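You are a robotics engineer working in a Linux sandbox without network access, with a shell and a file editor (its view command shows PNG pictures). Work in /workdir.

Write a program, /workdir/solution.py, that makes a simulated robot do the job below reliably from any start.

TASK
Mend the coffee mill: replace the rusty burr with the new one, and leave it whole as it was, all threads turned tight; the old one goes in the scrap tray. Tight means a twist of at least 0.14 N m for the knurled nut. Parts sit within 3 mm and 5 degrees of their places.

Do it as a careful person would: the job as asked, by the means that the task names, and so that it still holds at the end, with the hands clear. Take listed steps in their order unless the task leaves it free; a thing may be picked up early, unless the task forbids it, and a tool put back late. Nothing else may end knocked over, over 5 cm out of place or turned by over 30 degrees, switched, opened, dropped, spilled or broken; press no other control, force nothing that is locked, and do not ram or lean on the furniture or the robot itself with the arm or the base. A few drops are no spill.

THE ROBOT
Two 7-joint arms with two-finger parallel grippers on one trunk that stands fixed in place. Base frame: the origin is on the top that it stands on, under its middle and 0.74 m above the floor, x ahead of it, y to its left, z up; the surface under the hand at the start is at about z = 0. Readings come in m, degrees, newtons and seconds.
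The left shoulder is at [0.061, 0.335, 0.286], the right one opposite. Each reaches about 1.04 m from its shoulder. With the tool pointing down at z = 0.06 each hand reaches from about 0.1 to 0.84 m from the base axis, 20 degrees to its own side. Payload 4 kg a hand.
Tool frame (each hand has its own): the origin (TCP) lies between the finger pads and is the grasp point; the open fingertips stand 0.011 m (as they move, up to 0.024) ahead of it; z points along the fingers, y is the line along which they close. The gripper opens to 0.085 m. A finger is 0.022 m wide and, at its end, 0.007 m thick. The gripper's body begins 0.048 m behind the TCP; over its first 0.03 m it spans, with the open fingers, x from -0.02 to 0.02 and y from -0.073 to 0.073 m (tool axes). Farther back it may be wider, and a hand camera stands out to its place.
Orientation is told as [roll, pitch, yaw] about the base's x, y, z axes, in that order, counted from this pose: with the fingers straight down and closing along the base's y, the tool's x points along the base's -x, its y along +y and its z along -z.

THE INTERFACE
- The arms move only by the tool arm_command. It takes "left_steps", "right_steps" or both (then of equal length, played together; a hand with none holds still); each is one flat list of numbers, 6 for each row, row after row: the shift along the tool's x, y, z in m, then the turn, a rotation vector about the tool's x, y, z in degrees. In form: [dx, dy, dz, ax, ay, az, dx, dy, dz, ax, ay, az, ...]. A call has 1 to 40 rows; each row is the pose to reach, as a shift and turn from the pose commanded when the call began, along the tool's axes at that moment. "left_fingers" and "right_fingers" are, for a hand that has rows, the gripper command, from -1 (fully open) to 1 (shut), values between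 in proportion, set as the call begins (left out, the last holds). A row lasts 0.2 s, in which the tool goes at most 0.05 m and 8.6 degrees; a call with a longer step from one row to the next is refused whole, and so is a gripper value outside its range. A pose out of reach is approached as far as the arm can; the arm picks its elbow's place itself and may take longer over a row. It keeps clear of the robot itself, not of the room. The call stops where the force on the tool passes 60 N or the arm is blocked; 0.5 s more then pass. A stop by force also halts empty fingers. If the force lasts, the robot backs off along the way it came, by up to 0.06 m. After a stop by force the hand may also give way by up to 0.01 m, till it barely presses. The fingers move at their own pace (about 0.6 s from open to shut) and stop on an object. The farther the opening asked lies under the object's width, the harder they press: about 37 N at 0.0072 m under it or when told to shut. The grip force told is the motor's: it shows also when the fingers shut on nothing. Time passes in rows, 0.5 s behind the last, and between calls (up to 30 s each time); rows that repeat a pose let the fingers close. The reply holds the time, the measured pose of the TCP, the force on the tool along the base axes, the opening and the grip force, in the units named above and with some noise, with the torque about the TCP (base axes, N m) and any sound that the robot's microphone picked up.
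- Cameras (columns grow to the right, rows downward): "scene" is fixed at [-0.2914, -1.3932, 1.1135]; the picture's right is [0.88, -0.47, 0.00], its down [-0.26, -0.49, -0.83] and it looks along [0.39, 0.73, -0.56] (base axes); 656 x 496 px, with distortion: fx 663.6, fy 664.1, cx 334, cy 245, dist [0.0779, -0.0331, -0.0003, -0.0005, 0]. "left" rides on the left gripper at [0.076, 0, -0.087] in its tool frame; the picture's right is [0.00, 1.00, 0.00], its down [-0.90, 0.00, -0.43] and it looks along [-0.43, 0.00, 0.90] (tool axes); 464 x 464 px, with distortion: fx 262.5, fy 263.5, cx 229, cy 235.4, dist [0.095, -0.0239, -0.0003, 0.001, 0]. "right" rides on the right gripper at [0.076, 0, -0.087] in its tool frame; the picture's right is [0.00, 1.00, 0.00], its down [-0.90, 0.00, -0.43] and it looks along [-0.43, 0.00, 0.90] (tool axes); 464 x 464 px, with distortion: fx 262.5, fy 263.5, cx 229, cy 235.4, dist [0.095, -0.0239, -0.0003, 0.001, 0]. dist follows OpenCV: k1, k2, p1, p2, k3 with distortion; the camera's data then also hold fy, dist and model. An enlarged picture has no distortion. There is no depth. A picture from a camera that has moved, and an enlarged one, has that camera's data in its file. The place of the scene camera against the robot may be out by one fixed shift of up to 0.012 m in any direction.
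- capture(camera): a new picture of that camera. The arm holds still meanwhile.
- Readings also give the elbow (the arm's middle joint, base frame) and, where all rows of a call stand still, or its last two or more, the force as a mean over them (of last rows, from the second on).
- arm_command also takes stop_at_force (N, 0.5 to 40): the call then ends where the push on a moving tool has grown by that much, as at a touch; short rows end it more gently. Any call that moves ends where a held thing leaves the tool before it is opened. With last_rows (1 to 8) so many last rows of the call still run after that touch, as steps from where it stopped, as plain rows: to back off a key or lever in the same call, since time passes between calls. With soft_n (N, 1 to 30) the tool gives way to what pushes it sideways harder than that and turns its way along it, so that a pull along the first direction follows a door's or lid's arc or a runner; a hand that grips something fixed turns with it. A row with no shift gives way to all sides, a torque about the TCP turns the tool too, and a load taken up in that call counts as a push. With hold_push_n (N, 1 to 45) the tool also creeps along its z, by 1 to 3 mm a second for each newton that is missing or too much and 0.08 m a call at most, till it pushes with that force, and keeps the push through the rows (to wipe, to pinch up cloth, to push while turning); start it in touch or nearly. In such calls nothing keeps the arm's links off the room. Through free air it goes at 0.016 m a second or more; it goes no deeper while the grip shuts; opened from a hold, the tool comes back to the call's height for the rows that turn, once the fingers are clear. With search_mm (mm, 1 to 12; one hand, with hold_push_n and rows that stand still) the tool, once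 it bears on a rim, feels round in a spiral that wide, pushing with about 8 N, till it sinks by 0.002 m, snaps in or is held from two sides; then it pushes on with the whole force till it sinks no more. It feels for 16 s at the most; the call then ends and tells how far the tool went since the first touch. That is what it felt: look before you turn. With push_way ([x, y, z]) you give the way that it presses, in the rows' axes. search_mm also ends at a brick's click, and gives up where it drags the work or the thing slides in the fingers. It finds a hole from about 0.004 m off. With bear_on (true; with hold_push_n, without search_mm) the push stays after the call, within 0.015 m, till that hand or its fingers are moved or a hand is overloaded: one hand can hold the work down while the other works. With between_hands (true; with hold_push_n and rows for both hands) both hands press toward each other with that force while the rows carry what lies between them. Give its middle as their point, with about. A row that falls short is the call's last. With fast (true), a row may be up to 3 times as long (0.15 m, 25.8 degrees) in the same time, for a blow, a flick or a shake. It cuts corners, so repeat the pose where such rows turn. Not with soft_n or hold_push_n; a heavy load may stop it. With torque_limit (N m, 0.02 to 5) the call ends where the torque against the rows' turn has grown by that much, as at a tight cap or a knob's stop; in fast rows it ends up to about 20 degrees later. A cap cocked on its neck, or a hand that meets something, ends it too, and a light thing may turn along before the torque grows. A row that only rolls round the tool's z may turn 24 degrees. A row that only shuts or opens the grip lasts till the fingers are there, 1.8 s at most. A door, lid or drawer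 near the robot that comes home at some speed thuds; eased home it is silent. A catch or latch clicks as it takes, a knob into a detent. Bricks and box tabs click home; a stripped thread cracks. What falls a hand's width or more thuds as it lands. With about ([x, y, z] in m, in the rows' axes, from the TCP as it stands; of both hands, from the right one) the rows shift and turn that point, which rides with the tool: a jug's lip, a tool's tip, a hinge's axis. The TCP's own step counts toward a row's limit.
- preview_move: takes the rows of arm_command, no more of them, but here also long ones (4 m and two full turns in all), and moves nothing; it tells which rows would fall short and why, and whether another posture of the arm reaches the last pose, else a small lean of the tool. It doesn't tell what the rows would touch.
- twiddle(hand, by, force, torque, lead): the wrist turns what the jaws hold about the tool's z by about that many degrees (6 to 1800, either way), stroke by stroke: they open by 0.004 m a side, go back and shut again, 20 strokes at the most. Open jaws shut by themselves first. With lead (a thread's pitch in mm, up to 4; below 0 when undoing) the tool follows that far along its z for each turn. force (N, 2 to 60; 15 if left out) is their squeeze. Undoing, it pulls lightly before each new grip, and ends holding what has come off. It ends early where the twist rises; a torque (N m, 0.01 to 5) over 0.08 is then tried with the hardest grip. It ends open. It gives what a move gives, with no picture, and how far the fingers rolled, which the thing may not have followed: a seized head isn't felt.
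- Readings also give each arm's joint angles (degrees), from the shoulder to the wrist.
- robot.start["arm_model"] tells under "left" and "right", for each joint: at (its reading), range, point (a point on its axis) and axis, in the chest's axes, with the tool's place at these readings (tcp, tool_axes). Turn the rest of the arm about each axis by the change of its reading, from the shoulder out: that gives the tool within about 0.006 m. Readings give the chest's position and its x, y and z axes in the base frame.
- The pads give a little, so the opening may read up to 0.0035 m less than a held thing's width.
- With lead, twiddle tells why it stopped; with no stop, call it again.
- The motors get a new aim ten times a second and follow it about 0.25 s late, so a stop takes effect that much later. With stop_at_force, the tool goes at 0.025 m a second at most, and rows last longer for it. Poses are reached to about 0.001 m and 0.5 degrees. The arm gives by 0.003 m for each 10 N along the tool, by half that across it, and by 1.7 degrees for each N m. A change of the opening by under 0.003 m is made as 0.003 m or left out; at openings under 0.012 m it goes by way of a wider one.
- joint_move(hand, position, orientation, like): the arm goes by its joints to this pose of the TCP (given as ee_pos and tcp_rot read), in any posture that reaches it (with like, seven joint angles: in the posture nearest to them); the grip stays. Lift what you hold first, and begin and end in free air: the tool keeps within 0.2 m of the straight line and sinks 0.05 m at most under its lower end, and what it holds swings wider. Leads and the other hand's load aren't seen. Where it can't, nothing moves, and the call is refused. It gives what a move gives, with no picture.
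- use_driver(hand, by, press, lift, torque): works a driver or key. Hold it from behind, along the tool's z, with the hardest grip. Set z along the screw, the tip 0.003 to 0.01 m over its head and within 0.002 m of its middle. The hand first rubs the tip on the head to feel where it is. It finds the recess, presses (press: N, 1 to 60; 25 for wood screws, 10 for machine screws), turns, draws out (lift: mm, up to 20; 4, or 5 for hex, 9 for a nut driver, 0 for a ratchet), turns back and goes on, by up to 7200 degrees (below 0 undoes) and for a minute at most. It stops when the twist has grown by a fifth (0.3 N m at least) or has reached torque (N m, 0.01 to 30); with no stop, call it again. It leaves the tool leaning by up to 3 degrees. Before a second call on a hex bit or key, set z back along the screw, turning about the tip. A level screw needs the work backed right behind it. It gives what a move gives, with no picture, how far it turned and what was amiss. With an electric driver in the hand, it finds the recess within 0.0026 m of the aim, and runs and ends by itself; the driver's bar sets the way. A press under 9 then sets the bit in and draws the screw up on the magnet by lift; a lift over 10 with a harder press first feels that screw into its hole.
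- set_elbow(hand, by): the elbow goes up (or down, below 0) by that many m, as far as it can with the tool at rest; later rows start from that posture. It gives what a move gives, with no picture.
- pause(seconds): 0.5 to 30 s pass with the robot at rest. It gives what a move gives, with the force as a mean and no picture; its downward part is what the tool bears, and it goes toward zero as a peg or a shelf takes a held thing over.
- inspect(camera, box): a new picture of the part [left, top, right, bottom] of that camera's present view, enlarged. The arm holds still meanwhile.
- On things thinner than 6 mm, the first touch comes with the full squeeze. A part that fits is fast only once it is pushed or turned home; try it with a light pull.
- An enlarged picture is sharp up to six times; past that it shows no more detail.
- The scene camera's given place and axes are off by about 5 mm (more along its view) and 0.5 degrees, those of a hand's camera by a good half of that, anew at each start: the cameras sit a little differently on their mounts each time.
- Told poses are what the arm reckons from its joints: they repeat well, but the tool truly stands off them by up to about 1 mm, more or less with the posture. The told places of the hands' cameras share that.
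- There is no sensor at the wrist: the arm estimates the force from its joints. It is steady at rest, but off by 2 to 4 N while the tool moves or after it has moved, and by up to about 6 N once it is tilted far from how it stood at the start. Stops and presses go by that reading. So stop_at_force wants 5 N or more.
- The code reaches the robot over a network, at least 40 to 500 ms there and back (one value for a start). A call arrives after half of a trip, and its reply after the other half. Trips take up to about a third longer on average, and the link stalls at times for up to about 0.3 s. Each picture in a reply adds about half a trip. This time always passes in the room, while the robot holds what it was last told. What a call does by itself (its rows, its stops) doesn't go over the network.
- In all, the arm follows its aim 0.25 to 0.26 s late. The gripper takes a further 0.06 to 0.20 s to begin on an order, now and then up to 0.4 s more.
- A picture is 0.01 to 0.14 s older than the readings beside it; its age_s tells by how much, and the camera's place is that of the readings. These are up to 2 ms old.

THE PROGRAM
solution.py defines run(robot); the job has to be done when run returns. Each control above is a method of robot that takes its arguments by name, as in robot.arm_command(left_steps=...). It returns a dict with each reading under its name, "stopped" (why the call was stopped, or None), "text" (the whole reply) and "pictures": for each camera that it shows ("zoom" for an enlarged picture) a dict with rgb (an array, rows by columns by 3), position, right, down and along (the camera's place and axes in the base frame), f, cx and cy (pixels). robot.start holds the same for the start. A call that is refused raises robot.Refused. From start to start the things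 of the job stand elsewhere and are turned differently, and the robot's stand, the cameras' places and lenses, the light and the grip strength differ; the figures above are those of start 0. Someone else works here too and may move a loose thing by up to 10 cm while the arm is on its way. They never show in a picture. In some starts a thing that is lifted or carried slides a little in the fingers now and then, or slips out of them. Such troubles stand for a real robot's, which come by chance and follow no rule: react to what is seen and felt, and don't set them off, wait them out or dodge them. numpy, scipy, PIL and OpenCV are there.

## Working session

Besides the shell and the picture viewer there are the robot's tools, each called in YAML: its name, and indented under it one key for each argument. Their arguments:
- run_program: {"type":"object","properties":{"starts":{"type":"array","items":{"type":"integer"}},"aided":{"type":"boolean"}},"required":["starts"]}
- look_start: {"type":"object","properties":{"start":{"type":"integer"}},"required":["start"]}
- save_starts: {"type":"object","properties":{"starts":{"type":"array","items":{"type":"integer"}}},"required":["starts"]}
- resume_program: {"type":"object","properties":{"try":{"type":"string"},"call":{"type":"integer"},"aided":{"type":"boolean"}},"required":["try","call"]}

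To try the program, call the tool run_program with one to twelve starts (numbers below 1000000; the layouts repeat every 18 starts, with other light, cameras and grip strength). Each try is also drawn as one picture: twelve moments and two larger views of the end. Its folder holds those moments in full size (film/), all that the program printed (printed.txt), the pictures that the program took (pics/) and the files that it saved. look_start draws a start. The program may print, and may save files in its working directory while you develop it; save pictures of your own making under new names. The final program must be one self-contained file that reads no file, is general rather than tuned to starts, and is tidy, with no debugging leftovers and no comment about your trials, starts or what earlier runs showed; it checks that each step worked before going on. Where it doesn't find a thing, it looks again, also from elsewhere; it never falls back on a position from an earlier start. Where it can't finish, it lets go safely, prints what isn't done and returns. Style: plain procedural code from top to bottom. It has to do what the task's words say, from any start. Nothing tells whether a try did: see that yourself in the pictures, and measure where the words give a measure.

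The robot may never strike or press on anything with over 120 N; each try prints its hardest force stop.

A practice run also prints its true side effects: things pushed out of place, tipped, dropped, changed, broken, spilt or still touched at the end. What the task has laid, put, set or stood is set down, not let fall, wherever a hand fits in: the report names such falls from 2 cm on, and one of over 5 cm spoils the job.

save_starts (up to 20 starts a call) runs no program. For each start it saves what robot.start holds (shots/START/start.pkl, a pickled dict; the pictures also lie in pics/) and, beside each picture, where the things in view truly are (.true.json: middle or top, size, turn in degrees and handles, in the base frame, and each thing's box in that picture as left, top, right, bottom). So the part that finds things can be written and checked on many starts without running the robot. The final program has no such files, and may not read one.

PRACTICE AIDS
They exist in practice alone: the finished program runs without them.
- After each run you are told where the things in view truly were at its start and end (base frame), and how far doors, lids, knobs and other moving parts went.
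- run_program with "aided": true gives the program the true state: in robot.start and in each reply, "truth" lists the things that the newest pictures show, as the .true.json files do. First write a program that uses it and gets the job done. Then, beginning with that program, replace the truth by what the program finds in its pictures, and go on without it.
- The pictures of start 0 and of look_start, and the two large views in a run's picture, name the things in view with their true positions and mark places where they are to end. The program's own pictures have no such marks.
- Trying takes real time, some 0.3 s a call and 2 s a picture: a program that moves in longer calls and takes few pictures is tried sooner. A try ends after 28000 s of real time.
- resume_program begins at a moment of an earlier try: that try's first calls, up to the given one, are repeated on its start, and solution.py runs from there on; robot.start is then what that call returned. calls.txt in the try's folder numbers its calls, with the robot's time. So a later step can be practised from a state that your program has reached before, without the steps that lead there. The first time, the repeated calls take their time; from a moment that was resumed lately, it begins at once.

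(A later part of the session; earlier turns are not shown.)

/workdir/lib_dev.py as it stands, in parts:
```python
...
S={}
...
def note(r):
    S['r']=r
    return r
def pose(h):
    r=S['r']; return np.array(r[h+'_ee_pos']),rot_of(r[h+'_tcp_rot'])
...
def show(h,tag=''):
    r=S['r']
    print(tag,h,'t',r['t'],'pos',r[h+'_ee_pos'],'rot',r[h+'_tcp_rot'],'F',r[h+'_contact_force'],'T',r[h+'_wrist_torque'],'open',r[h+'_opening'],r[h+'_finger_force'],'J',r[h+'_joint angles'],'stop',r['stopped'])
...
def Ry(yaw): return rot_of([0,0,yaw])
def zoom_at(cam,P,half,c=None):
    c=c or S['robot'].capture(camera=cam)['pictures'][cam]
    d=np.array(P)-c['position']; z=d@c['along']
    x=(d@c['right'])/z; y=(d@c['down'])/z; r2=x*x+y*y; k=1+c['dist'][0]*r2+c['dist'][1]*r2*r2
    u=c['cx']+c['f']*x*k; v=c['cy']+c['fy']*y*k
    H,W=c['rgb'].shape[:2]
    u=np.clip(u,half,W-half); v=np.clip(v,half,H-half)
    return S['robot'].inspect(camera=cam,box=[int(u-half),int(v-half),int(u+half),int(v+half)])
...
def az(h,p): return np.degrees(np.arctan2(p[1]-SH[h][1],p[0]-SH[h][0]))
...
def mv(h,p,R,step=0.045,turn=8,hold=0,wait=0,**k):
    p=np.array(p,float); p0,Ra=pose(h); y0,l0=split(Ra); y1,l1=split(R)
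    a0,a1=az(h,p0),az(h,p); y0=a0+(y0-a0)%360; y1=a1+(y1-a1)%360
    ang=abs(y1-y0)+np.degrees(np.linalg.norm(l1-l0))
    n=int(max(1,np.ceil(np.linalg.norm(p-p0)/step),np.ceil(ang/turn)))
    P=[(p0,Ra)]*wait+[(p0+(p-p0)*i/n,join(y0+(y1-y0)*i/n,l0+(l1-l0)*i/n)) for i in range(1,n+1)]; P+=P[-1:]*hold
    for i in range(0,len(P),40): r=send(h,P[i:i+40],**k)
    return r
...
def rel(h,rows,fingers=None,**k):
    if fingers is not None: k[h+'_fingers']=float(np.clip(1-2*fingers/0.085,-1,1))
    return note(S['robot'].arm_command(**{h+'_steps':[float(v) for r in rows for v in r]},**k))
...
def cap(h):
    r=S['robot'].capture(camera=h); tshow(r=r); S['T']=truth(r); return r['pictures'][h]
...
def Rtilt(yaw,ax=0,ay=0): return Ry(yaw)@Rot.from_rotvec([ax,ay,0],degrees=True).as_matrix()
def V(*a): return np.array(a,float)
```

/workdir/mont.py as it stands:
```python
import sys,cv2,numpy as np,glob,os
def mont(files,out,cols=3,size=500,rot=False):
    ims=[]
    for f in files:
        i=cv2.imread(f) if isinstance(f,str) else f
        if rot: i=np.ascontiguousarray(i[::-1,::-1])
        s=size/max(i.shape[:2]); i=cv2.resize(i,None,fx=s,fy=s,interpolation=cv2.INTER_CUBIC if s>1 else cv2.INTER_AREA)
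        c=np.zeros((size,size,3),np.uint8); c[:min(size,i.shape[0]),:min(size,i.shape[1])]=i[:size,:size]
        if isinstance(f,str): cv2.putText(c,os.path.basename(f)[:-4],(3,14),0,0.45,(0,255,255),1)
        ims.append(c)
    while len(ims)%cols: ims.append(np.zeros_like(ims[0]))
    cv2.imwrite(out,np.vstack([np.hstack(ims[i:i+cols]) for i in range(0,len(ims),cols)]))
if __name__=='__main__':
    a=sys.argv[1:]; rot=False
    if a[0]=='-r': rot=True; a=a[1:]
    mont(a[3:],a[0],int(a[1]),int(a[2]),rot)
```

```bash
cd /workdir; cut -c1-200 runs/008*/printed.txt; tail -3 runs/008*/calls.txt
```

```text
 right t 3.4 pos [0.3053, -0.0024, 0.3297] rot [0.1, 0.0, -16.4] F [-0.3, -1.3, -0.3] T [0.22, -0.12, -0.07] open 0.0852 0.1 J [30.5, 16.1, -30.2, 85.7, 8.1, 80.3, 102.6] stop None
   TRUTH mill [0.306, -0.002, 0.103] y-112.0 t0 [0.0, 0.206] | nut [0.306, -0.002, 0.205] y-112.0 t0 [0.196, 0.214] | crank [0.29, -0.043, 0.201] y-112.0 t2 [0.18, 0.222] | hopper [0.306, -0.002, 0.14
 right t 6.2 pos [0.3065, -0.0015, 0.3002] rot [-0.2, 0.0, -126.3] F [0.6, -1.2, 0.3] T [-0.06, 0.07, -0.11] open 0.0852 0.0 J [92.2, 19.3, 54.5, 91.8, -16.3, 77.2, 18.2] stop None
   TRUTH mill [0.306, -0.002, 0.103] y-112.0 t0 [0.0, 0.206] | nut [0.306, -0.002, 0.205] y-112.0 t0 [0.196, 0.214] | crank [0.29, -0.043, 0.201] y-112.0 t2 [0.18, 0.222] | hopper [0.306, -0.002, 0.14
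 right t 9.1 pos [0.3068, -0.0026, 0.2702] rot [-0.2, 0.1, 123.7] F [-0.7, -1.5, 0.5] T [0.26, -0.11, 0.06] open 0.0852 0.0 J [105.4, 43.4, 96.1, 96.4, -43.1, 89.3, -62.8] stop None
   TRUTH mill [0.306, -0.002, 0.103] y-112.0 t0 [0.0, 0.206] | nut [0.306, -0.002, 0.205] y-112.0 t0 [0.196, 0.214] | crank [0.29, -0.043, 0.201] y-112.0 t2 [0.18, 0.222] | hopper [0.306, -0.002, 0.14
cmd [0. 0. 0.] meas [ 0.1  0.1 -0.3]
cmd [0.3 0.  0. ] meas [ 0.1  0.1 -0.2]
cmd [0.6 0.  0. ] meas [ 0.4  1.  -0.1]
cmd [0.9 0.  0. ] meas [ 0.2  0.6 -0.1]
cmd [0.6 0.  0. ] meas [ 0.2  0.6 -0.1]
cmd [0.3 0.  0. ] meas [ 0.2  0.6 -0.1]
cmd [-0.  0.  0.] meas [ 0.2  0.6 -0.1]
cmd [-0.3  0.   0. ] meas [-0.6  1.2 -0.2]
cmd [-0.3  0.5  0. ] meas [-0.5  1.1 -0.1]
cmd [-0.3  1.   0. ] meas [-0.5  1.1 -0.2]
cmd [-0.3  0.5  0. ] meas [-0.5  1.1 -0.2]
cmd [-0.3  0.   0. ] meas [-0.5  1.1 -0.2]
cmd [-0.3  0.   1. ] meas [-0.6  1.3  1.2]
cmd [-0.3  0.   2. ] meas [-0.6  1.2  2. ]
cmd [-0.3  0.   1. ] meas [-0.5  1.1  1. ]
cmd [-0.3  0.   0. ] meas [-0.6  1.1  0.1]
 right t 25.6 pos [0.3054, -0.0023, 0.2216] rot [0.2, -0.1, 103.3] F [-0.7, -0.6, 0.8] T [0.1, -0.08, -0.13] open 0.0404 0.0 J [104.0, 49.8, 96.4, 102.1, -49.6, 87.2, -77.4] stop None
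undo right t 31.0 pos [0.3064, -0.0025, 0.2219] rot [0.1, -0.2, 3.2] F [3.0, -2.7, -0.4] T [0.2, -0.23, 0.04] open 0.0272 34.3 J [6.2, 51.4, -90.8, 99.0, 51.8, 85.0, 79.5] stop None
back right t 35.4 pos [0.3046, -0.0003, 0.2242] rot [-0.1, -0.2, 103.4] F [-0.5, 0.4, 0.2] T [-0.01, -0.07, -0.22] open 0.0404 0.1 J [104.5, 50.0, 97.0, 101.9, -49.7, 87.6, -77.5] stop None
   TRUTH mill [0.306, -0.002, 0.103] y-112.0 t0 [0.0, 0.206] | nut [0.306, -0.002, 0.205] y138.0 t0 [0.196, 0.214] | crank [0.291, -0.043, 0.2] y-110.0 t4 [0.177, 0.222] | hopper [0.306, -0.002, 0.144
undo right t 40.4 pos [0.3078, -0.0024, 0.224] rot [0.2, -0.4, 3.8] F [0.8, -4.0, -0.1] T [0.09, -0.18, -0.15] open 0.028 36.6 J [6.1, 51.2, -91.0, 98.8, 51.9, 85.1, 80.1] stop None
back right t 45.5 pos [0.3064, -0.0023, 0.2232] rot [-0.1, -0.1, 103.5] F [-0.9, -0.6, 0.4] T [0.14, -0.17, -0.09] open 0.04 0.0 J [104.2, 49.9, 96.8, 102.1, -49.6, 87.3, -77.0] stop None
undo right t 50.2 pos [0.3062, -0.0024, 0.2237] rot [0.3, -0.2, 4.0] F [-5.5, 0.8, -0.8] T [-0.09, -0.01, -0.15] open 0.0276 35.9 J [6.0, 51.4, -91.3, 99.0, 51.8, 85.2, 80.1] stop None
back right t 55.3 pos [0.3057, -0.0015, 0.2236] rot [-0.1, -0.1, 103.4] F [-0.4, -0.7, -0.4] T [0.19, -0.08, -0.15] open 0.04 0.0 J [104.3, 49.9, 96.8, 101.9, -49.6, 87.4, -77.4] stop None
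undo right t 60.1 pos [0.3065, -0.0027, 0.2242] rot [0.3, 0.0, 4.0] F [-4.0, 0.0, -0.1] T [0.02, -0.14, -0.14] open 0.0272 36.4 J [5.9, 51.6, -91.5, 98.8, 51.8, 85.4, 80.2] stop None
back right t 64.6 pos [0.3059, -0.002, 0.2249] rot [-0.1, -0.3, 103.3] F [0.0, 0.3, 0.4] T [-0.03, -0.02, -0.19] open 0.0404 0.1 J [104.3, 49.6, 96.9, 102.0, -49.6, 87.3, -77.4] stop None
   TRUTH mill [0.306, -0.002, 0.103] y-112.0 t0 [0.0, 0.206] | nut [0.306, -0.002, 0.207] y-161.0 t0 [0.198, 0.216] | crank [0.29, -0.043, 0.199] y-110.0 t4 [0.176, 0.223] | hopper [0.306, -0.002, 0.1
undo right t 69.6 pos [0.3066, -0.0027, 0.2254] rot [0.2, 0.0, 3.9] F [-3.1, -0.5, 0.5] T [0.08, 0.27, -0.08] open 0.0276 35.9 J [6.0, 51.5, -91.5, 98.6, 51.7, 85.6, 80.2] stop None
back right t 74.2 pos [0.3059, -0.0019, 0.2251] rot [-0.1, 0.1, 103.4] F [0.4, -0.7, -0.2] T [0.05, 0.1, 0.02] open 0.04 0.0 J [104.3, 49.8, 96.8, 101.7, -49.3, 87.5, -77.6] stop None
undo right t 79.0 pos [0.3065, -0.0027, 0.2259] rot [0.2, 0.0, 3.7] F [-2.5, 1.3, 0.1] T [0.02, 0.06, -0.13] open 0.028 36.0 J [6.0, 51.3, -91.4, 98.5, 51.6, 85.5, 80.2] stop None
back right t 83.5 pos [0.3066, -0.0018, 0.2261] rot [-0.1, -0.1, 103.2] F [0.3, 0.2, 0.0] T [0.04, 0.14, 0.08] open 0.04 0.0 J [104.1, 49.8, 97.0, 101.6, -49.5, 87.8, -77.6] stop None
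undo right t 88.3 pos [0.3062, -0.0028, 0.2263] rot [0.2, 0.3, 4.0] F [-4.1, 1.2, -1.0] T [0.08, 0.05, -0.2] open 0.0272 36.0 J [5.9, 51.4, -91.4, 98.3, 51.3, 85.6, 80.8] stop None
back right t 93.1 pos [0.306, -0.0014, 0.2275] rot [-0.1, -0.2, 103.0] F [-0.1, -0.4, -0.1] T [0.11, 0.01, -0.08] open 0.0404 0.1 J [104.3, 49.6, 97.1, 101.5, -49.4, 87.8, -77.9] stop None
   TRUTH mill [0.306, -0.002, 0.103] y-112.0 t0 [0.0, 0.206] | nut [0.306, -0.002, 0.21] y-100.0 t0 [0.201, 0.219] | crank [0.29, -0.043, 0.199] y-110.0 t4 [0.176, 0.223] | hopper [0.306, -0.002, 0.14
undo right t 97.9 pos [0.3061, -0.0027, 0.227] rot [0.2, 0.0, 3.6] F [-3.4, 1.3, 0.8] T [0.2, 0.2, -0.08] open 0.0276 35.9 J [6.0, 51.1, -91.3, 98.4, 51.3, 85.6, 80.2] stop None
back right t 102.7 pos [0.3057, -0.0017, 0.2282] rot [-0.3, -0.1, 103.1] F [0.3, -0.4, -0.8] T [0.19, 0.01, -0.02] open 0.0396 0.0 J [104.6, 49.5, 97.2, 101.7, -49.2, 87.5, -78.0] stop None
undo right t 107.5 pos [0.3069, -0.0025, 0.2289] rot [0.3, 0.1, 3.7] F [-2.8, -1.1, -0.5] T [0.26, -0.06, -0.14] open 0.028 36.6 J [5.9, 51.3, -91.7, 98.1, 51.3, 85.9, 80.4] stop None
   TRUTH mill [0.306, -0.002, 0.103] y-112.0 t0 [0.0, 0.206] | nut [0.307, -0.002, 0.212] y61.0 t0 [0.203, 0.221] | crank [0.29, -0.043, 0.199] y-110.0 t4 [0.176, 0.223] | hopper [0.306, -0.002, 0.144
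 right t 109.7 pos [0.3068, -0.0022, 0.2425] rot [0.2, 0.1, 3.3] F [0.5, -0.4, -2.0] T [0.16, 0.1, -0.16] open 0.028 36.3 J [5.8, 50.1, -92.2, 96.5, 50.0, 87.3, 81.2] stop None
   TRUTH mill [0.306, -0.002, 0.103] y-112.0 t0 [0.0, 0.206] | nut [0.306, -0.002, 0.225] y61.0 t0 [0.216, 0.235] | crank [0.29, -0.043, 0.199] y-110.0 t4 [0.176, 0.223] | hopper [0.306, -0.002, 0.144
49 107.6 s capture
50 109.7 s arm_command
51 109.9 s capture
```

```bash
cd /workdir; cat >> lib_dev.py <<'EOF'
def up(h,dz,**k):
    p,R=pose(h); return mv(h,p+[0,0,dz],R,**k)
def elbow(h):
    r=note(S['robot'].set_elbow(hand=h,by=0.3)); show(h,'elbow'); print('      ',r[h+'_elbow'])
def down_to(h,p,R,force=6):
    p=np.array(p,float)
    mv(h,p+[0,0,0.006],R,hold=1); show(h,'above')
    mv(h,p+[0,0,-0.001],R,step=0.002,stop_at_force=force,hold=1); show(h,'touch')
EOF
cat > body.py <<'EOF'
def run(robot):
    S['robot']=robot; note(robot.start)
    h='right'; M=V(0.306,-0.002,0); my=-112
    up(h,0.04); c=cap(h); zoom_at(h,M+[0,0,0.195],45,c); zoom_at(h,pose(h)[0]-[0,0,0.016],50,c)
    N=V(0.31,-0.16,0); yn=az(h,N)+200
    mv(h,N+[0,0,0.28],Ry(yn),fast=True,turn=16); show(h); elbow(h)
    down_to(h,N+[0,0,0.026],Ry(yn)); cap(h)
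    rel(h,[Z],fingers=0.045); up(h,0.06); c=cap(h); zoom_at(h,N+[0,0,0.01],50,c)
    up(h,0.18)
    # crank
    mv(h,M+[0,0,0.26],Ry(my+2),hold=1); show(h); c=cap(h); zoom_at(h,M+[0,0,0.195],45,c)
    mv(h,M+[0,0,0.208],Ry(my+2),hold=1); show(h)
    rel(h,[Z],fingers=0.010); show(h); cap(h)
    up(h,0.04,step=0.01); show(h); c=cap(h); zoom_at(h,pose(h)[0]-[0,0,0.016],60,c)
    C=V(0.28,-0.24,0)
    mv(h,C+[0,0,0.26],Ry(my+2)); cap(h)
    down_to(h,C+[0,0,0.0255],Ry(my+2)); cap(h)
    rel(h,[Z],fingers=0.045); up(h,0.06); c=cap(h); zoom_at(h,C+[0,0,0.01],50,c)
    up(h,0.18)
    # hopper
    yh=az(h,M)+180; R=Rtilt(yh,-11.5); print(R)
    mv(h,M+[0,0,0.26],Ry(yh),hold=1,fingers=0.025); show(h); c=cap(h); zoom_at(h,M+[0,0,0.195],45,c)
    out=-R[:,2].copy(); out[2]=0; out/=np.linalg.norm(out)
    g=out*0.0507+[0,0,0.1855]
    mv(h,M+g-R[:,2]*0.035,R); mv(h,M+g,R,step=0.015,hold=1); show(h); cap(h)
    rel(h,[Z],fingers=0.0); show(h); cap(h)
    up(h,0.01,step=0.005); show(h); cap(h)
    up(h,0.10,step=0.03); show(h); cap(h)
    H=V(0.32,0.135,0)
    mv(h,H+g+[0,0,0.11],R); cap(h)
    down_to(h,H+g-[0,0,0.1135],R); cap(h)
    rel(h,[Z],fingers=0.025); mv(h,pose(h)[0]-R[:,2]*0.04,R); cap(h)
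    up(h,0.16)
    # rusty
    mv(h,M+[0,0,0.26],Ry(my),hold=1,fingers=0.04); show(h); c=cap(h); zoom_at(h,M+[0,0,0.195],45,c); zoom_at(h,M+[0,0,0.13],70,c)
    mv(h,M+[0,0,0.178],Ry(my),hold=1); show(h)
    rel(h,[Z],fingers=0.008); show(h); cap(h)
    up(h,0.03,step=0.01); show(h); cap(h)
    up(h,0.08,step=0.02); show(h); c=cap(h); zoom_at(h,pose(h)[0]-[0,0,0.02],70,c)
EOF
cat lib_dev.py body.py > solution.py
```

```text
(no output)
```

resume_program:
  try: "runs/008_start0"
  call: 51
  aided: true

```text
start 0: the program ran to its end; ended at 170 s after 66 calls; force stops 0; side effects: handmill worn is still touched; picture: runs/009_start0/film.png
truly, at the start (base frame, m): coffee mill middle [0.306, -0.002, 0.103], turned -112.0 degrees; grounds drawer middle [0.289, 0.004, 0.044], turned -112.0 degrees; new burr middle [0.2, 0.155, 0.041], turned -74.0 degrees; copper hopper middle [0.306, -0.002, 0.144], turned -112.0 degrees; mill crank middle [0.29, -0.043, 0.201], turned -112.0 degrees; knurled nut middle [0.306, -0.002, 0.205], turned -112.0 degrees; rusty burr middle [0.306, -0.002, 0.154], turned -112.0 degrees; leaflet middle [0.537, -0.244, 0.133], turned -85.0 degrees; stoneware weight middle [0.345, 0.253, 0.013], turned -90.0 degrees; screw lid middle [0.255, 0.325, 0.022], turned -90.0 degrees
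truly, at the end (base frame, m): coffee mill middle [0.306, -0.002, 0.103], turned -112.0 degrees; grounds drawer middle [0.289, 0.004, 0.044], turned -112.0 degrees; new burr middle [0.2, 0.155, 0.041], turned -74.0 degrees; copper hopper middle [0.32, 0.135, 0.031], turned -104.0 degrees; mill crank middle [0.266, -0.28, 0.019], turned -110.0 degrees; knurled nut middle [0.31, -0.159, 0.009], turned -67.0 degrees; rusty burr middle [0.306, -0.002, 0.264], turned -110.0 degrees; stoneware weight middle [0.345, 0.253, 0.013], turned -90.0 degrees; leaflet middle [0.537, -0.244, 0.133], turned -85.0 degrees; jar of red cabbage middle [0.295, 0.46, 0.07], turned -90.0 degrees; screw lid middle [0.255, 0.325, 0.022], turned -90.0 degrees; airlock cup middle [0.37, 0.624, 0.049], turned -90.0 degrees; grommet middle [0.37, 0.573, 0.036], turned -90.0 degrees; sealing ring middle [0.26, 0.6, 0.019], turned -90.0 degrees; press grid middle [0.36, 0.34, 0.016], turned -90.0 degrees
y-112.0 t0 [0.0, 0.206] | nut [0.31, -0.159, 0.009] y-67.0 t0 [0.0, 0.018] | crank [0.266, -0.28, 0.019] y-110.0 t0 [0.0, 0.038] | hopper [0.32, 0.135, 0.031] y-104.0 t0 [0.0, 0.063] | burr [0.306, -0.002, 0.154] y-110.0 t0 [0.113, 0.195] | new [0.2, 0.155, 0.041] y-74.0 t0 [0.0, 0.082]
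 right t 163.7 pos [0.3055, -0.0026, 0.2603] rot [-0.3, 0.0, -112.3] F [0.2, -0.6, -0.1] T [0.26, 0.02, 0.06] open 0.04 0.1 J [10.3, 29.7, -64.9, 94.5, 27.6, 73.8, -12.5] stop None
   TRUTH mill [0.306, -0.002, 0.103] y-112.0 t0 [0.0, 0.206] | nut [0.31, -0.159, 0.009] y-67.0 t0 [0.0, 0.018] | crank [0.266, -0.28, 0.019] y-110.0 t0 [0.0, 0.038] | hopper [0.32, 0.135, 0.031] y-104.0 t0 [0.0, 0.063] | burr [0.306, -0.002, 0.154] y-110.0 t0 [0.113, 0.195] | new [0.2, 0.155, 0.041] y-74.0 t0 [0.0, 0.082]
 right t 165.5 pos [0.3065, -0.0014, 0.1775] rot [0.2, 0.1, -111.8] F [-0.3, -0.5, 1.4] T [0.11, 0.04, 0.07] open 0.04 0.1 J [14.6, 34.8, -58.6, 103.4, 33.9, 61.3, -17.6] stop None
 right t 166.7 pos [0.3065, -0.0015, 0.1776] rot [0.2, 0.2, -111.8] F [-0.7, -0.6, 1.6] T [0.12, 0.0, 0.05] open 0.0188 37.2 J [14.6, 34.7, -58.6, 103.5, 33.9, 61.2, -17.6] stop None
   TRUTH mill [0.306, -0.002, 0.103] y-112.0 t0 [0.0, 0.206] | nut [0.31, -0.159, 0.009] y-67.0 t0 [0.0, 0.018] | crank [0.266, -0.28, 0.019] y-110.0 t0 [0.0, 0.038] | hopper [0.32, 0.135, 0.031] y-104.0 t0 [0.0, 0.063] | burr [0.306, -0.002, 0.154] y-110.0 t0 [0.113, 0.195] | new [0.2, 0.155, 0.041] y-74.0 t0 [0.0, 0.082]
 right t 168.2 pos [0.3066, -0.0018, 0.2078] rot [0.2, 0.2, -111.8] F [0.2, 0.5, -3.8] T [0.2, -0.04, -0.26] open 0.0188 36.9 J [12.6, 32.9, -61.6, 100.5, 31.8, 65.9, -15.8] stop None
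   TRUTH mill [0.306, -0.002, 0.103] y-112.0 t0 [0.0, 0.206] | nut [0.31, -0.159, 0.009] y-67.0 t0 [0.0, 0.018] | crank [0.266, -0.28, 0.019] y-110.0 t0 [0.0, 0.038] | hopper [0.32, 0.135, 0.031] y-104.0 t0 [0.0, 0.063] | burr [0.306, -0.002, 0.184] y-110.0 t0 [0.143, 0.225] | new [0.2, 0.155, 0.041] y-74.0 t0 [0.0, 0.082]
 right t 169.8 pos [0.3066, -0.0019, 0.2881] rot [0.2, 0.2, -111.8] F [0.3, 1.0, -3.3] T [-0.11, 0.12, -0.16] open 0.0188 37.0 J [9.9, 28.1, -66.0, 91.0, 26.3, 78.0, -10.7] stop None
   TRUTH mill [0.306, -0.002, 0.103] y-112.0 t0 [0.0, 0.206] | nut [0.31, -0.159, 0.009] y-67.0 t0 [0.0, 0.018] | crank [0.266, -0.28, 0.019] y-110.0 t0 [0.0, 0.038] | hopper [0.32, 0.135, 0.031] y-104.0 t0 [0.0, 0.063] | burr [0.306, -0.003, 0.264] y-110.0 t0 [0.223, 0.306] | new [0.2, 0.155, 0.041] y-74.0 t0 [0.0, 0.082]
```

```bash
cd /workdir; sed -e 's/mill \[0.306, -0.002, 0.103\] y-112.0 t0 \[0.0, 0.206\] |//' -e 's/| new.*//' runs/009*/printed.txt | cut -c1-260; tail -3 runs/009*/calls.txt; ls runs/009*/pics | grep png | tr '\n' ' '
```

```text
   TRUTH  nut [0.306, -0.003, 0.265] y61.0 t0 [0.256, 0.274] | crank [0.29, -0.043, 0.199] y-110.0 t4 [0.176, 0.223] | hopper [0.306, -0.002, 0.144] y-112.0 t0 [0.113, 0.176] | burr [0.306, -0.002, 0.154] y-110.0 t0 [0.113, 0.195] 
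 right t 114.2 pos [0.3104, -0.1603, 0.279] rot [0.2, -0.1, -124.6] F [1.7, 0.9, -1.0] T [-0.1, 0.3, -0.19] open 0.028 36.3 J [-35.9, 14.3, -82.8, 108.9, 15.4, 69.9, 3.3] stop None
elbow right t 115.3 pos [0.3107, -0.1604, 0.28] rot [0.2, -0.1, -124.6] F [0.9, -0.4, -0.7] T [0.28, 0.07, -0.2] open 0.028 36.1 J [-34.3, 11.1, -77.8, 108.9, 11.9, 69.2, 7.8] stop None
       [0.1161, -0.3809, 0.7001]
above right t 117.3 pos [0.3094, -0.159, 0.0315] rot [0.0, 0.0, -124.7] F [0.2, -0.1, -0.2] T [0.11, 0.1, -0.02] open 0.028 35.8 J [8.6, 37.3, -34.9, 132.4, 53.9, 25.4, -33.5] stop None
touch right t 118.9 pos [0.3097, -0.1596, 0.0262] rot [0.1, 0.0, -125.2] F [-0.3, 0.0, 3.2] T [0.07, -0.05, 0.11] open 0.028 36.4 J [9.7, 37.9, -33.2, 132.6, 55.3, 24.2, -35.1] stop None
   TRUTH  nut [0.31, -0.159, 0.009] y-67.0 t0 [0.0, 0.018] | crank [0.29, -0.043, 0.199] y-110.0 t4 [0.176, 0.223] | hopper [0.306, -0.002, 0.144] y-112.0 t0 [0.113, 0.176] | burr [0.306, -0.002, 0.154] y-110.0 t0 [0.113, 0.195] 
   TRUTH  nut [0.31, -0.159, 0.009] y-67.0 t0 [0.0, 0.018] | crank [0.29, -0.043, 0.199] y-110.0 t4 [0.176, 0.223] | hopper [0.306, -0.002, 0.144] y-112.0 t0 [0.113, 0.176] | burr [0.306, -0.002, 0.154] y-110.0 t0 [0.113, 0.195] 
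 right t 124.9 pos [0.3064, -0.0019, 0.2596] rot [-0.1, -0.3, -110.2] F [0.7, -1.4, -0.2] T [0.27, 0.04, -0.16] open 0.0448 0.1 J [11.1, 29.7, -64.0, 94.2, 27.4, 74.0, -10.2] stop None
   TRUTH  nut [0.31, -0.159, 0.009] y-67.0 t0 [0.0, 0.018] | crank [0.29, -0.043, 0.199] y-110.0 t4 [0.176, 0.223] | hopper [0.306, -0.002, 0.144] y-112.0 t0 [0.113, 0.176] | burr [0.306, -0.002, 0.154] y-110.0 t0 [0.113, 0.195] 
 right t 126.5 pos [0.3054, -0.0027, 0.2077] rot [-0.1, 0.1, -109.9] F [1.3, -0.6, 2.0] T [0.29, 0.16, 0.01] open 0.0448 0.0 J [12.8, 32.4, -60.8, 100.6, 30.8, 65.5, -13.0] stop None
 right t 127.7 pos [0.3055, -0.0028, 0.2077] rot [-0.1, 0.1, -109.9] F [1.2, -0.6, 2.0] T [0.24, 0.13, 0.0] open 0.024 36.6 J [12.8, 32.4, -60.8, 100.6, 30.8, 65.5, -13.0] stop None
   TRUTH  nut [0.31, -0.159, 0.009] y-67.0 t0 [0.0, 0.018] | crank [0.29, -0.043, 0.2] y-110.0 t4 [0.176, 0.223] | hopper [0.306, -0.002, 0.144] y-112.0 t0 [0.113, 0.176] | burr [0.306, -0.002, 0.154] y-110.0 t0 [0.113, 0.195] 
 right t 129.6 pos [0.3059, -0.0021, 0.2485] rot [-0.1, 0.3, -109.9] F [-1.0, -0.9, -3.7] T [0.2, -0.12, -0.07] open 0.024 37.6 J [10.8, 30.0, -63.8, 96.2, 28.1, 71.6, -10.6] stop None
   TRUTH  nut [0.31, -0.159, 0.009] y-67.0 t0 [0.0, 0.018] | crank [0.291, -0.043, 0.24] y-110.0 t4 [0.217, 0.263] | hopper [0.306, -0.002, 0.144] y-112.0 t0 [0.113, 0.176] | burr [0.306, -0.002, 0.154] y-110.0 t0 [0.113, 0.195] 
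   TRUTH  nut [0.31, -0.159, 0.009] y-67.0 t0 [0.0, 0.018] | crank [0.265, -0.282, 0.249] y-110.0 t8 [0.223, 0.276] | hopper [0.306, -0.002, 0.144] y-112.0 t0 [0.113, 0.176] | burr [0.306, -0.002, 0.154] y-110.0 t0 [0.113, 0.195] 
above right t 134.6 pos [0.2801, -0.24, 0.0312] rot [0.0, -0.6, -110.4] F [1.4, -1.7, 2.3] T [0.1, 0.21, -0.05] open 0.024 36.9 J [-5.3, 35.7, -37.8, 143.5, 71.9, 22.5, -27.9] stop None
touch right t 136.2 pos [0.2801, -0.2398, 0.0247] rot [0.1, -0.3, -109.9] F [0.5, -0.1, 3.7] T [-0.1, 0.18, -0.08] open 0.024 36.4 J [-3.4, 36.5, -35.1, 144.1, 77.1, 20.8, -32.2] stop None
   TRUTH  nut [0.31, -0.159, 0.009] y-67.0 t0 [0.0, 0.018] | crank [0.266, -0.28, 0.019] y-110.0 t0 [0.0, 0.038] | hopper [0.306, -0.002, 0.144] y-112.0 t0 [0.113, 0.176] | burr [0.306, -0.002, 0.154] y-110.0 t0 [0.113, 0.195] 
   TRUTH  nut [0.31, -0.159, 0.009] y-67.0 t0 [0.0, 0.018] | crank [0.266, -0.28, 0.019] y-110.0 t0 [0.0, 0.038] | hopper [0.306, -0.002, 0.144] y-112.0 t0 [0.113, 0.176] | burr [0.306, -0.002, 0.154] y-110.0 t0 [0.113, 0.195] 
[[ 0.59262131  0.78931094  0.16058713]
 [ 0.80548121 -0.58072426 -0.11814969]
 [ 0.          0.19936793 -0.9799247 ]]
 right t 143.3 pos [0.3055, -0.0022, 0.259] rot [-0.2, -0.2, -126.1] F [-1.7, -0.5, 1.2] T [0.34, -0.25, 0.0] open 0.0244 0.0 J [12.3, 28.0, -60.7, 94.5, 25.1, 72.7, -23.9] stop None
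   TRUTH  nut [0.31, -0.159, 0.009] y-67.0 t0 [0.0, 0.018] | crank [0.266, -0.28, 0.019] y-110.0 t0 [0.0, 0.038] | hopper [0.306, -0.002, 0.144] y-112.0 t0 [0.113, 0.176] | burr [0.306, -0.002, 0.154] y-110.0 t0 [0.113, 0.195] 
 right t 146.2 pos [0.2643, 0.0273, 0.1852] rot [11.4, -0.1, -126.2] F [0.8, 0.8, 0.9] T [-0.1, 0.05, -0.13] open 0.0244 0.1 J [35.0, 32.6, -50.2, 100.9, 37.7, 68.0, -45.7] stop None
   TRUTH  nut [0.31, -0.159, 0.009] y-67.0 t0 [0.0, 0.018] | crank [0.266, -0.28, 0.019] y-110.0 t0 [0.0, 0.038] | hopper [0.306, -0.002, 0.144] y-112.0 t0 [0.113, 0.176] | burr [0.306, -0.002, 0.154] y-110.0 t0 [0.113, 0.195] 
 right t 147.6 pos [0.2643, 0.0273, 0.1853] rot [11.3, -0.1, -126.2] F [-0.1, 0.9, 0.8] T [-0.03, 0.01, -0.14] open 0.0056 35.6 J [34.8, 32.6, -50.3, 100.9, 37.6, 68.0, -45.6] stop None
   TRUTH  nut [0.31, -0.159, 0.009] y-67.0 t0 [0.0, 0.018] | crank [0.266, -0.28, 0.019] y-110.0 t0 [0.0, 0.038] | hopper [0.305, -0.002, 0.145] y-112.0 t1 [0.112, 0.177] | burr [0.306, -0.002, 0.154] y-110.0 t0 [0.113, 0.195] 
 right t 149.2 pos [0.265, 0.0273, 0.1963] rot [11.3, 0.0, -126.2] F [0.2, -0.3, -2.5] T [0.18, 0.09, -0.12] open 0.0056 35.5 J [34.4, 31.7, -50.7, 99.9, 36.6, 69.3, -44.4] stop None
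   TRUTH  nut [0.31, -0.159, 0.009] y-67.0 t0 [0.0, 0.018] | crank [0.266, -0.28, 0.019] y-110.0 t0 [0.0, 0.038] | hopper [0.306, -0.002, 0.156] y-112.0 t1 [0.123, 0.188] | burr [0.306, -0.002, 0.154] y-110.0 t0 [0.113, 0.195] 
 right t 151.0 pos [0.265, 0.0275, 0.2961] rot [11.3, 0.0, -126.3] F [1.1, -0.3, -2.4] T [0.05, 0.07, -0.06] open 0.0056 35.2 J [31.8, 25.5, -54.5, 88.3, 30.4, 83.7, -36.3] stop None
   TRUTH  nut [0.31, -0.159, 0.009] y-67.0 t0 [0.0, 0.018] | crank [0.266, -0.28, 0.019] y-110.0 t0 [0.0, 0.038] | hopper [0.305, -0.002, 0.255] y-112.0 t1 [0.223, 0.288] | burr [0.306, -0.002, 0.154] y-110.0 t0 [0.113, 0.195] 
   TRUTH  nut [0.31, -0.159, 0.009] y-67.0 t0 [0.0, 0.018] | crank [0.266, -0.28, 0.019] y-110.0 t0 [0.0, 0.038] | hopper [0.32, 0.135, 0.254] y-109.0 t2 [0.22, 0.287] | burr [0.306, -0.002, 0.154] y-110.0 t0 [0.113, 0.195] 
above right t 154.8 pos [0.2793, 0.1652, 0.0775] rot [11.4, 0.4, -126.3] F [1.4, 0.4, -2.4] T [0.0, 0.31, -0.08] open 0.0044 34.3 J [50.5, 54.9, -42.6, 79.6, 48.1, 69.0, -50.3] stop None
touch right t 156.4 pos [0.2788, 0.1658, 0.0741] rot [11.5, -0.1, -126.3] F [-0.2, -0.6, 2.6] T [-0.05, -0.01, 0.01] open 0.0044 33.9 J [50.8, 55.5, -42.4, 79.1, 48.0, 69.3, -50.1] stop None
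   TRUTH  nut [0.31, -0.159, 0.009] y-67.0 t0 [0.0, 0.018] | crank [0.266, -0.28, 0.019] y-110.0 t0 [0.0, 0.038] | hopper [0.32, 0.135, 0.032] y-104.0 t2 [-0.001, 0.066] | burr [0.306, -0.002, 0.154] y-110.0 t0 [0.113, 0.195] 
   TRUTH  nut [0.31, -0.159, 0.009] y-67.0 t0 [0.0, 0.018] | crank [0.266, -0.28, 0.019] y-110.0 t0 [0.0, 0.038] | hopper [0.32, 0.135, 0.031] y-104.0 t0 [0.0, 0.063] | burr [0.306, -0.002, 0.154] y-110.0 t0 [0.113, 0.195] 
 right t 163.7 pos [0.3055, -0.0026, 0.2603] rot [-0.3, 0.0, -112.3] F [0.2, -0.6, -0.1] T [0.26, 0.02, 0.06] open 0.04 0.1 J [10.3, 29.7, -64.9, 94.5, 27.6, 73.8, -12.5] stop None
   TRUTH  nut [0.31, -0.159, 0.009] y-67.0 t0 [0.0, 0.018] | crank [0.266, -0.28, 0.019] y-110.0 t0 [0.0, 0.038] | hopper [0.32, 0.135, 0.031] y-104.0 t0 [0.0, 0.063] | burr [0.306, -0.002, 0.154] y-110.0 t0 [0.113, 0.195] 
 right t 165.5 pos [0.3065, -0.0014, 0.1775] rot [0.2, 0.1, -111.8] F [-0.3, -0.5, 1.4] T [0.11, 0.04, 0.07] open 0.04 0.1 J [14.6, 34.8, -58.6, 103.4, 33.9, 61.3, -17.6] stop None
 right t 166.7 pos [0.3065, -0.0015, 0.1776] rot [0.2, 0.2, -111.8] F [-0.7, -0.6, 1.6] T [0.12, 0.0, 0.05] open 0.0188 37.2 J [14.6, 34.7, -58.6, 103.5, 33.9, 61.2, -17.6] stop None
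   TRUTH  nut [0.31, -0.159, 0.009] y-67.0 t0 [0.0, 0.018] | crank [0.266, -0.28, 0.019] y-110.0 t0 [0.0, 0.038] | hopper [0.32, 0.135, 0.031] y-104.0 t0 [0.0, 0.063] | burr [0.306, -0.002, 0.154] y-110.0 t0 [0.113, 0.195] 
 right t 168.2 pos [0.3066, -0.0018, 0.2078] rot [0.2, 0.2, -111.8] F [0.2, 0.5, -3.8] T [0.2, -0.04, -0.26] open 0.0188 36.9 J [12.6, 32.9, -61.6, 100.5, 31.8, 65.9, -15.8] stop None
   TRUTH  nut [0.31, -0.159, 0.009] y-67.0 t0 [0.0, 0.018] | crank [0.266, -0.28, 0.019] y-110.0 t0 [0.0, 0.038] | hopper [0.32, 0.135, 0.031] y-104.0 t0 [0.0, 0.063] | burr [0.306, -0.002, 0.184] y-110.0 t0 [0.143, 0.225] 
 right t 169.8 pos [0.3066, -0.0019, 0.2881] rot [0.2, 0.2, -111.8] F [0.3, 1.0, -3.3] T [-0.11, 0.12, -0.16] open 0.0188 37.0 J [9.9, 28.1, -66.0, 91.0, 26.3, 78.0, -10.7] stop None
   TRUTH  nut [0.31, -0.159, 0.009] y-67.0 t0 [0.0, 0.018] | crank [0.266, -0.28, 0.019] y-110.0 t0 [0.0, 0.038] | hopper [0.32, 0.135, 0.031] y-104.0 t0 [0.0, 0.063] | burr [0.306, -0.003, 0.264] y-110.0 t0 [0.223, 0.306] 
115 169.8 s arm_command
116 169.9 s capture
117 170.1 s inspect
066_right.png 068_right.png 069_zoom.png 070_zoom.png 076_right.png 079_right.png 080_zoom.png 084_right.png 085_zoom.png 088_right.png 090_right.png 091_zoom.png 094_right.png 097_right.png 100_right.png 101_zoom.png 105_right.png 106_zoom.png 109_right.png 112_right.png 114_right.png 116_right.png 118_right.png 122_right.png 125_right.png 128_right.png 129_zoom.png 130_zoom.png 134_right.png 136_right.png 138_right.png 139_zoom.png 
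```

```bash
cd /workdir; P=runs/009_start0/pics; python3 mont.py my/m.png 4 400 $P/{069_zoom,070_zoom,079_right,080_zoom,085_zoom,091_zoom,094_right,100_right,106_zoom,112_right,118_right,125_right,128_right,129_zoom,130_zoom,139_zoom}.png
```

```text
(no output)
```

View /workdir/my/m.png

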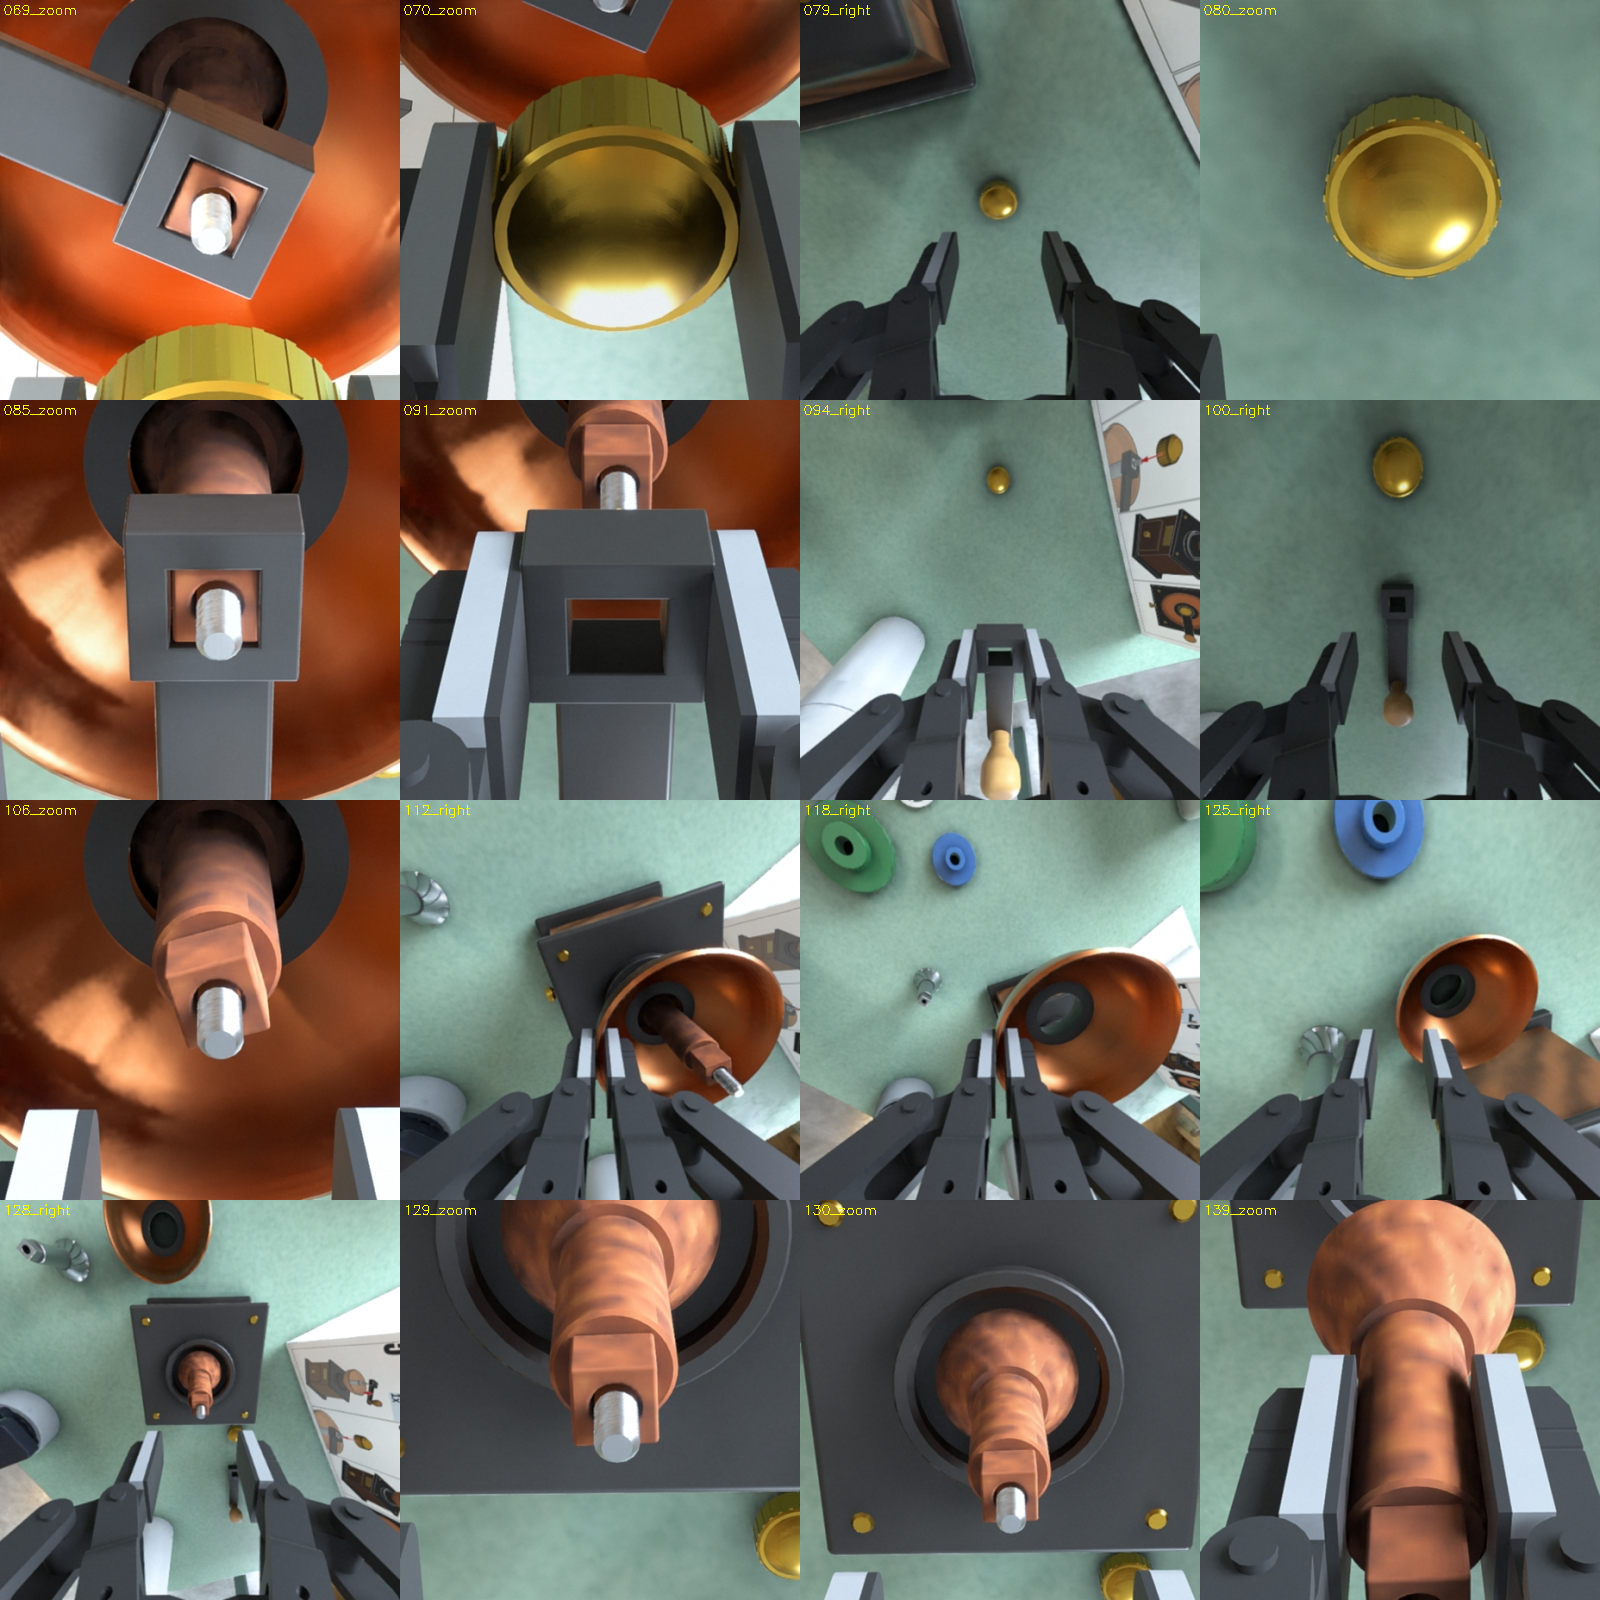

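```bash
cd /workdir; cat > body.py <<'EOF'
def run(robot):
    S['robot']=robot; note(robot.start)
    h='right'; M=V(0.306,-0.002,0); my=-112
    up(h,0.03); c=cap(h)
    up(h,0.08)
    Tr=V(0.79,-0.03,0); a=az(h,Tr); u=V(np.cos(np.radians(a)),np.sin(np.radians(a)),0)
    R=Rtilt(a+180,0,-15); print(R[:,2])
    if R[:,2]@u<0: R=Rtilt(a+180,0,15)
    g=Tr-u*0.015+[0,0,0.004+0.0057]-R[:,2]*0.0645
    mv(h,V(0.62,-0.09,0.40),R,fast=True,turn=16,step=0.06); show(h); print(S['r']['right_elbow']); elbow(h); cap(h)
    mv(h,g+[0,0,0.2]-u*0.02,R); show(h); print(S['r']['right_elbow']); cap(h)
    down_to(h,g,R); print(S['r']['right_elbow']); cap(h)
    rel(h,[Z],fingers=0.05); mv(h,pose(h)[0]-R[:,2]*0.10,R); cap(h)
    mv(h,V(0.66,-0.08,0.36),R); cap(h)
    mv(h,M+[0,0,0.33],Ry(my),fast=True,turn=16,step=0.06); show(h)
    mv(h,M+[0,0,0.25],Ry(my),hold=1); c=cap(h); zoom_at(h,M+[0,0,0.195],45,c); zoom_at(h,M+[0,0,0.13],90,c)
    B=V(0.2,0.155,0); yb=-74-90
    mv(h,B+[0,0,0.26],Ry(yb)); elbow(h)
    mv(h,B+[0,0,0.13],Ry(yb),hold=1); show(h); c=cap(h); zoom_at(h,B+[0,0,0.05],70,c)
    mv(h,B+[0,0,0.065],Ry(yb),hold=1,fingers=0.04); show(h)
    rel(h,[Z],fingers=0.008); show(h); c=cap(h); zoom_at(h,B+[0,0,0.065],80,c)
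    up(h,0.22); cap(h)
    mv(h,M+[0,0,0.285],Ry(my),hold=1); show(h); c=cap(h); zoom_at(h,M+[0,0,0.27],90,c)
    for off in (0,1,-1,2,-2,3):
        P=M+[off/1000,0,0]
        mv(h,P+[0,0,0.276],Ry(my),hold=1); show(h,f'off {off}')
        mv(h,P+[0,0,0.262],Ry(my),step=0.002,stop_at_force=6); show(h,'   down'); cap(h)
        up(h,0.02)
EOF
cat lib_dev.py body.py > solution.py
```

```text
(no output)
```

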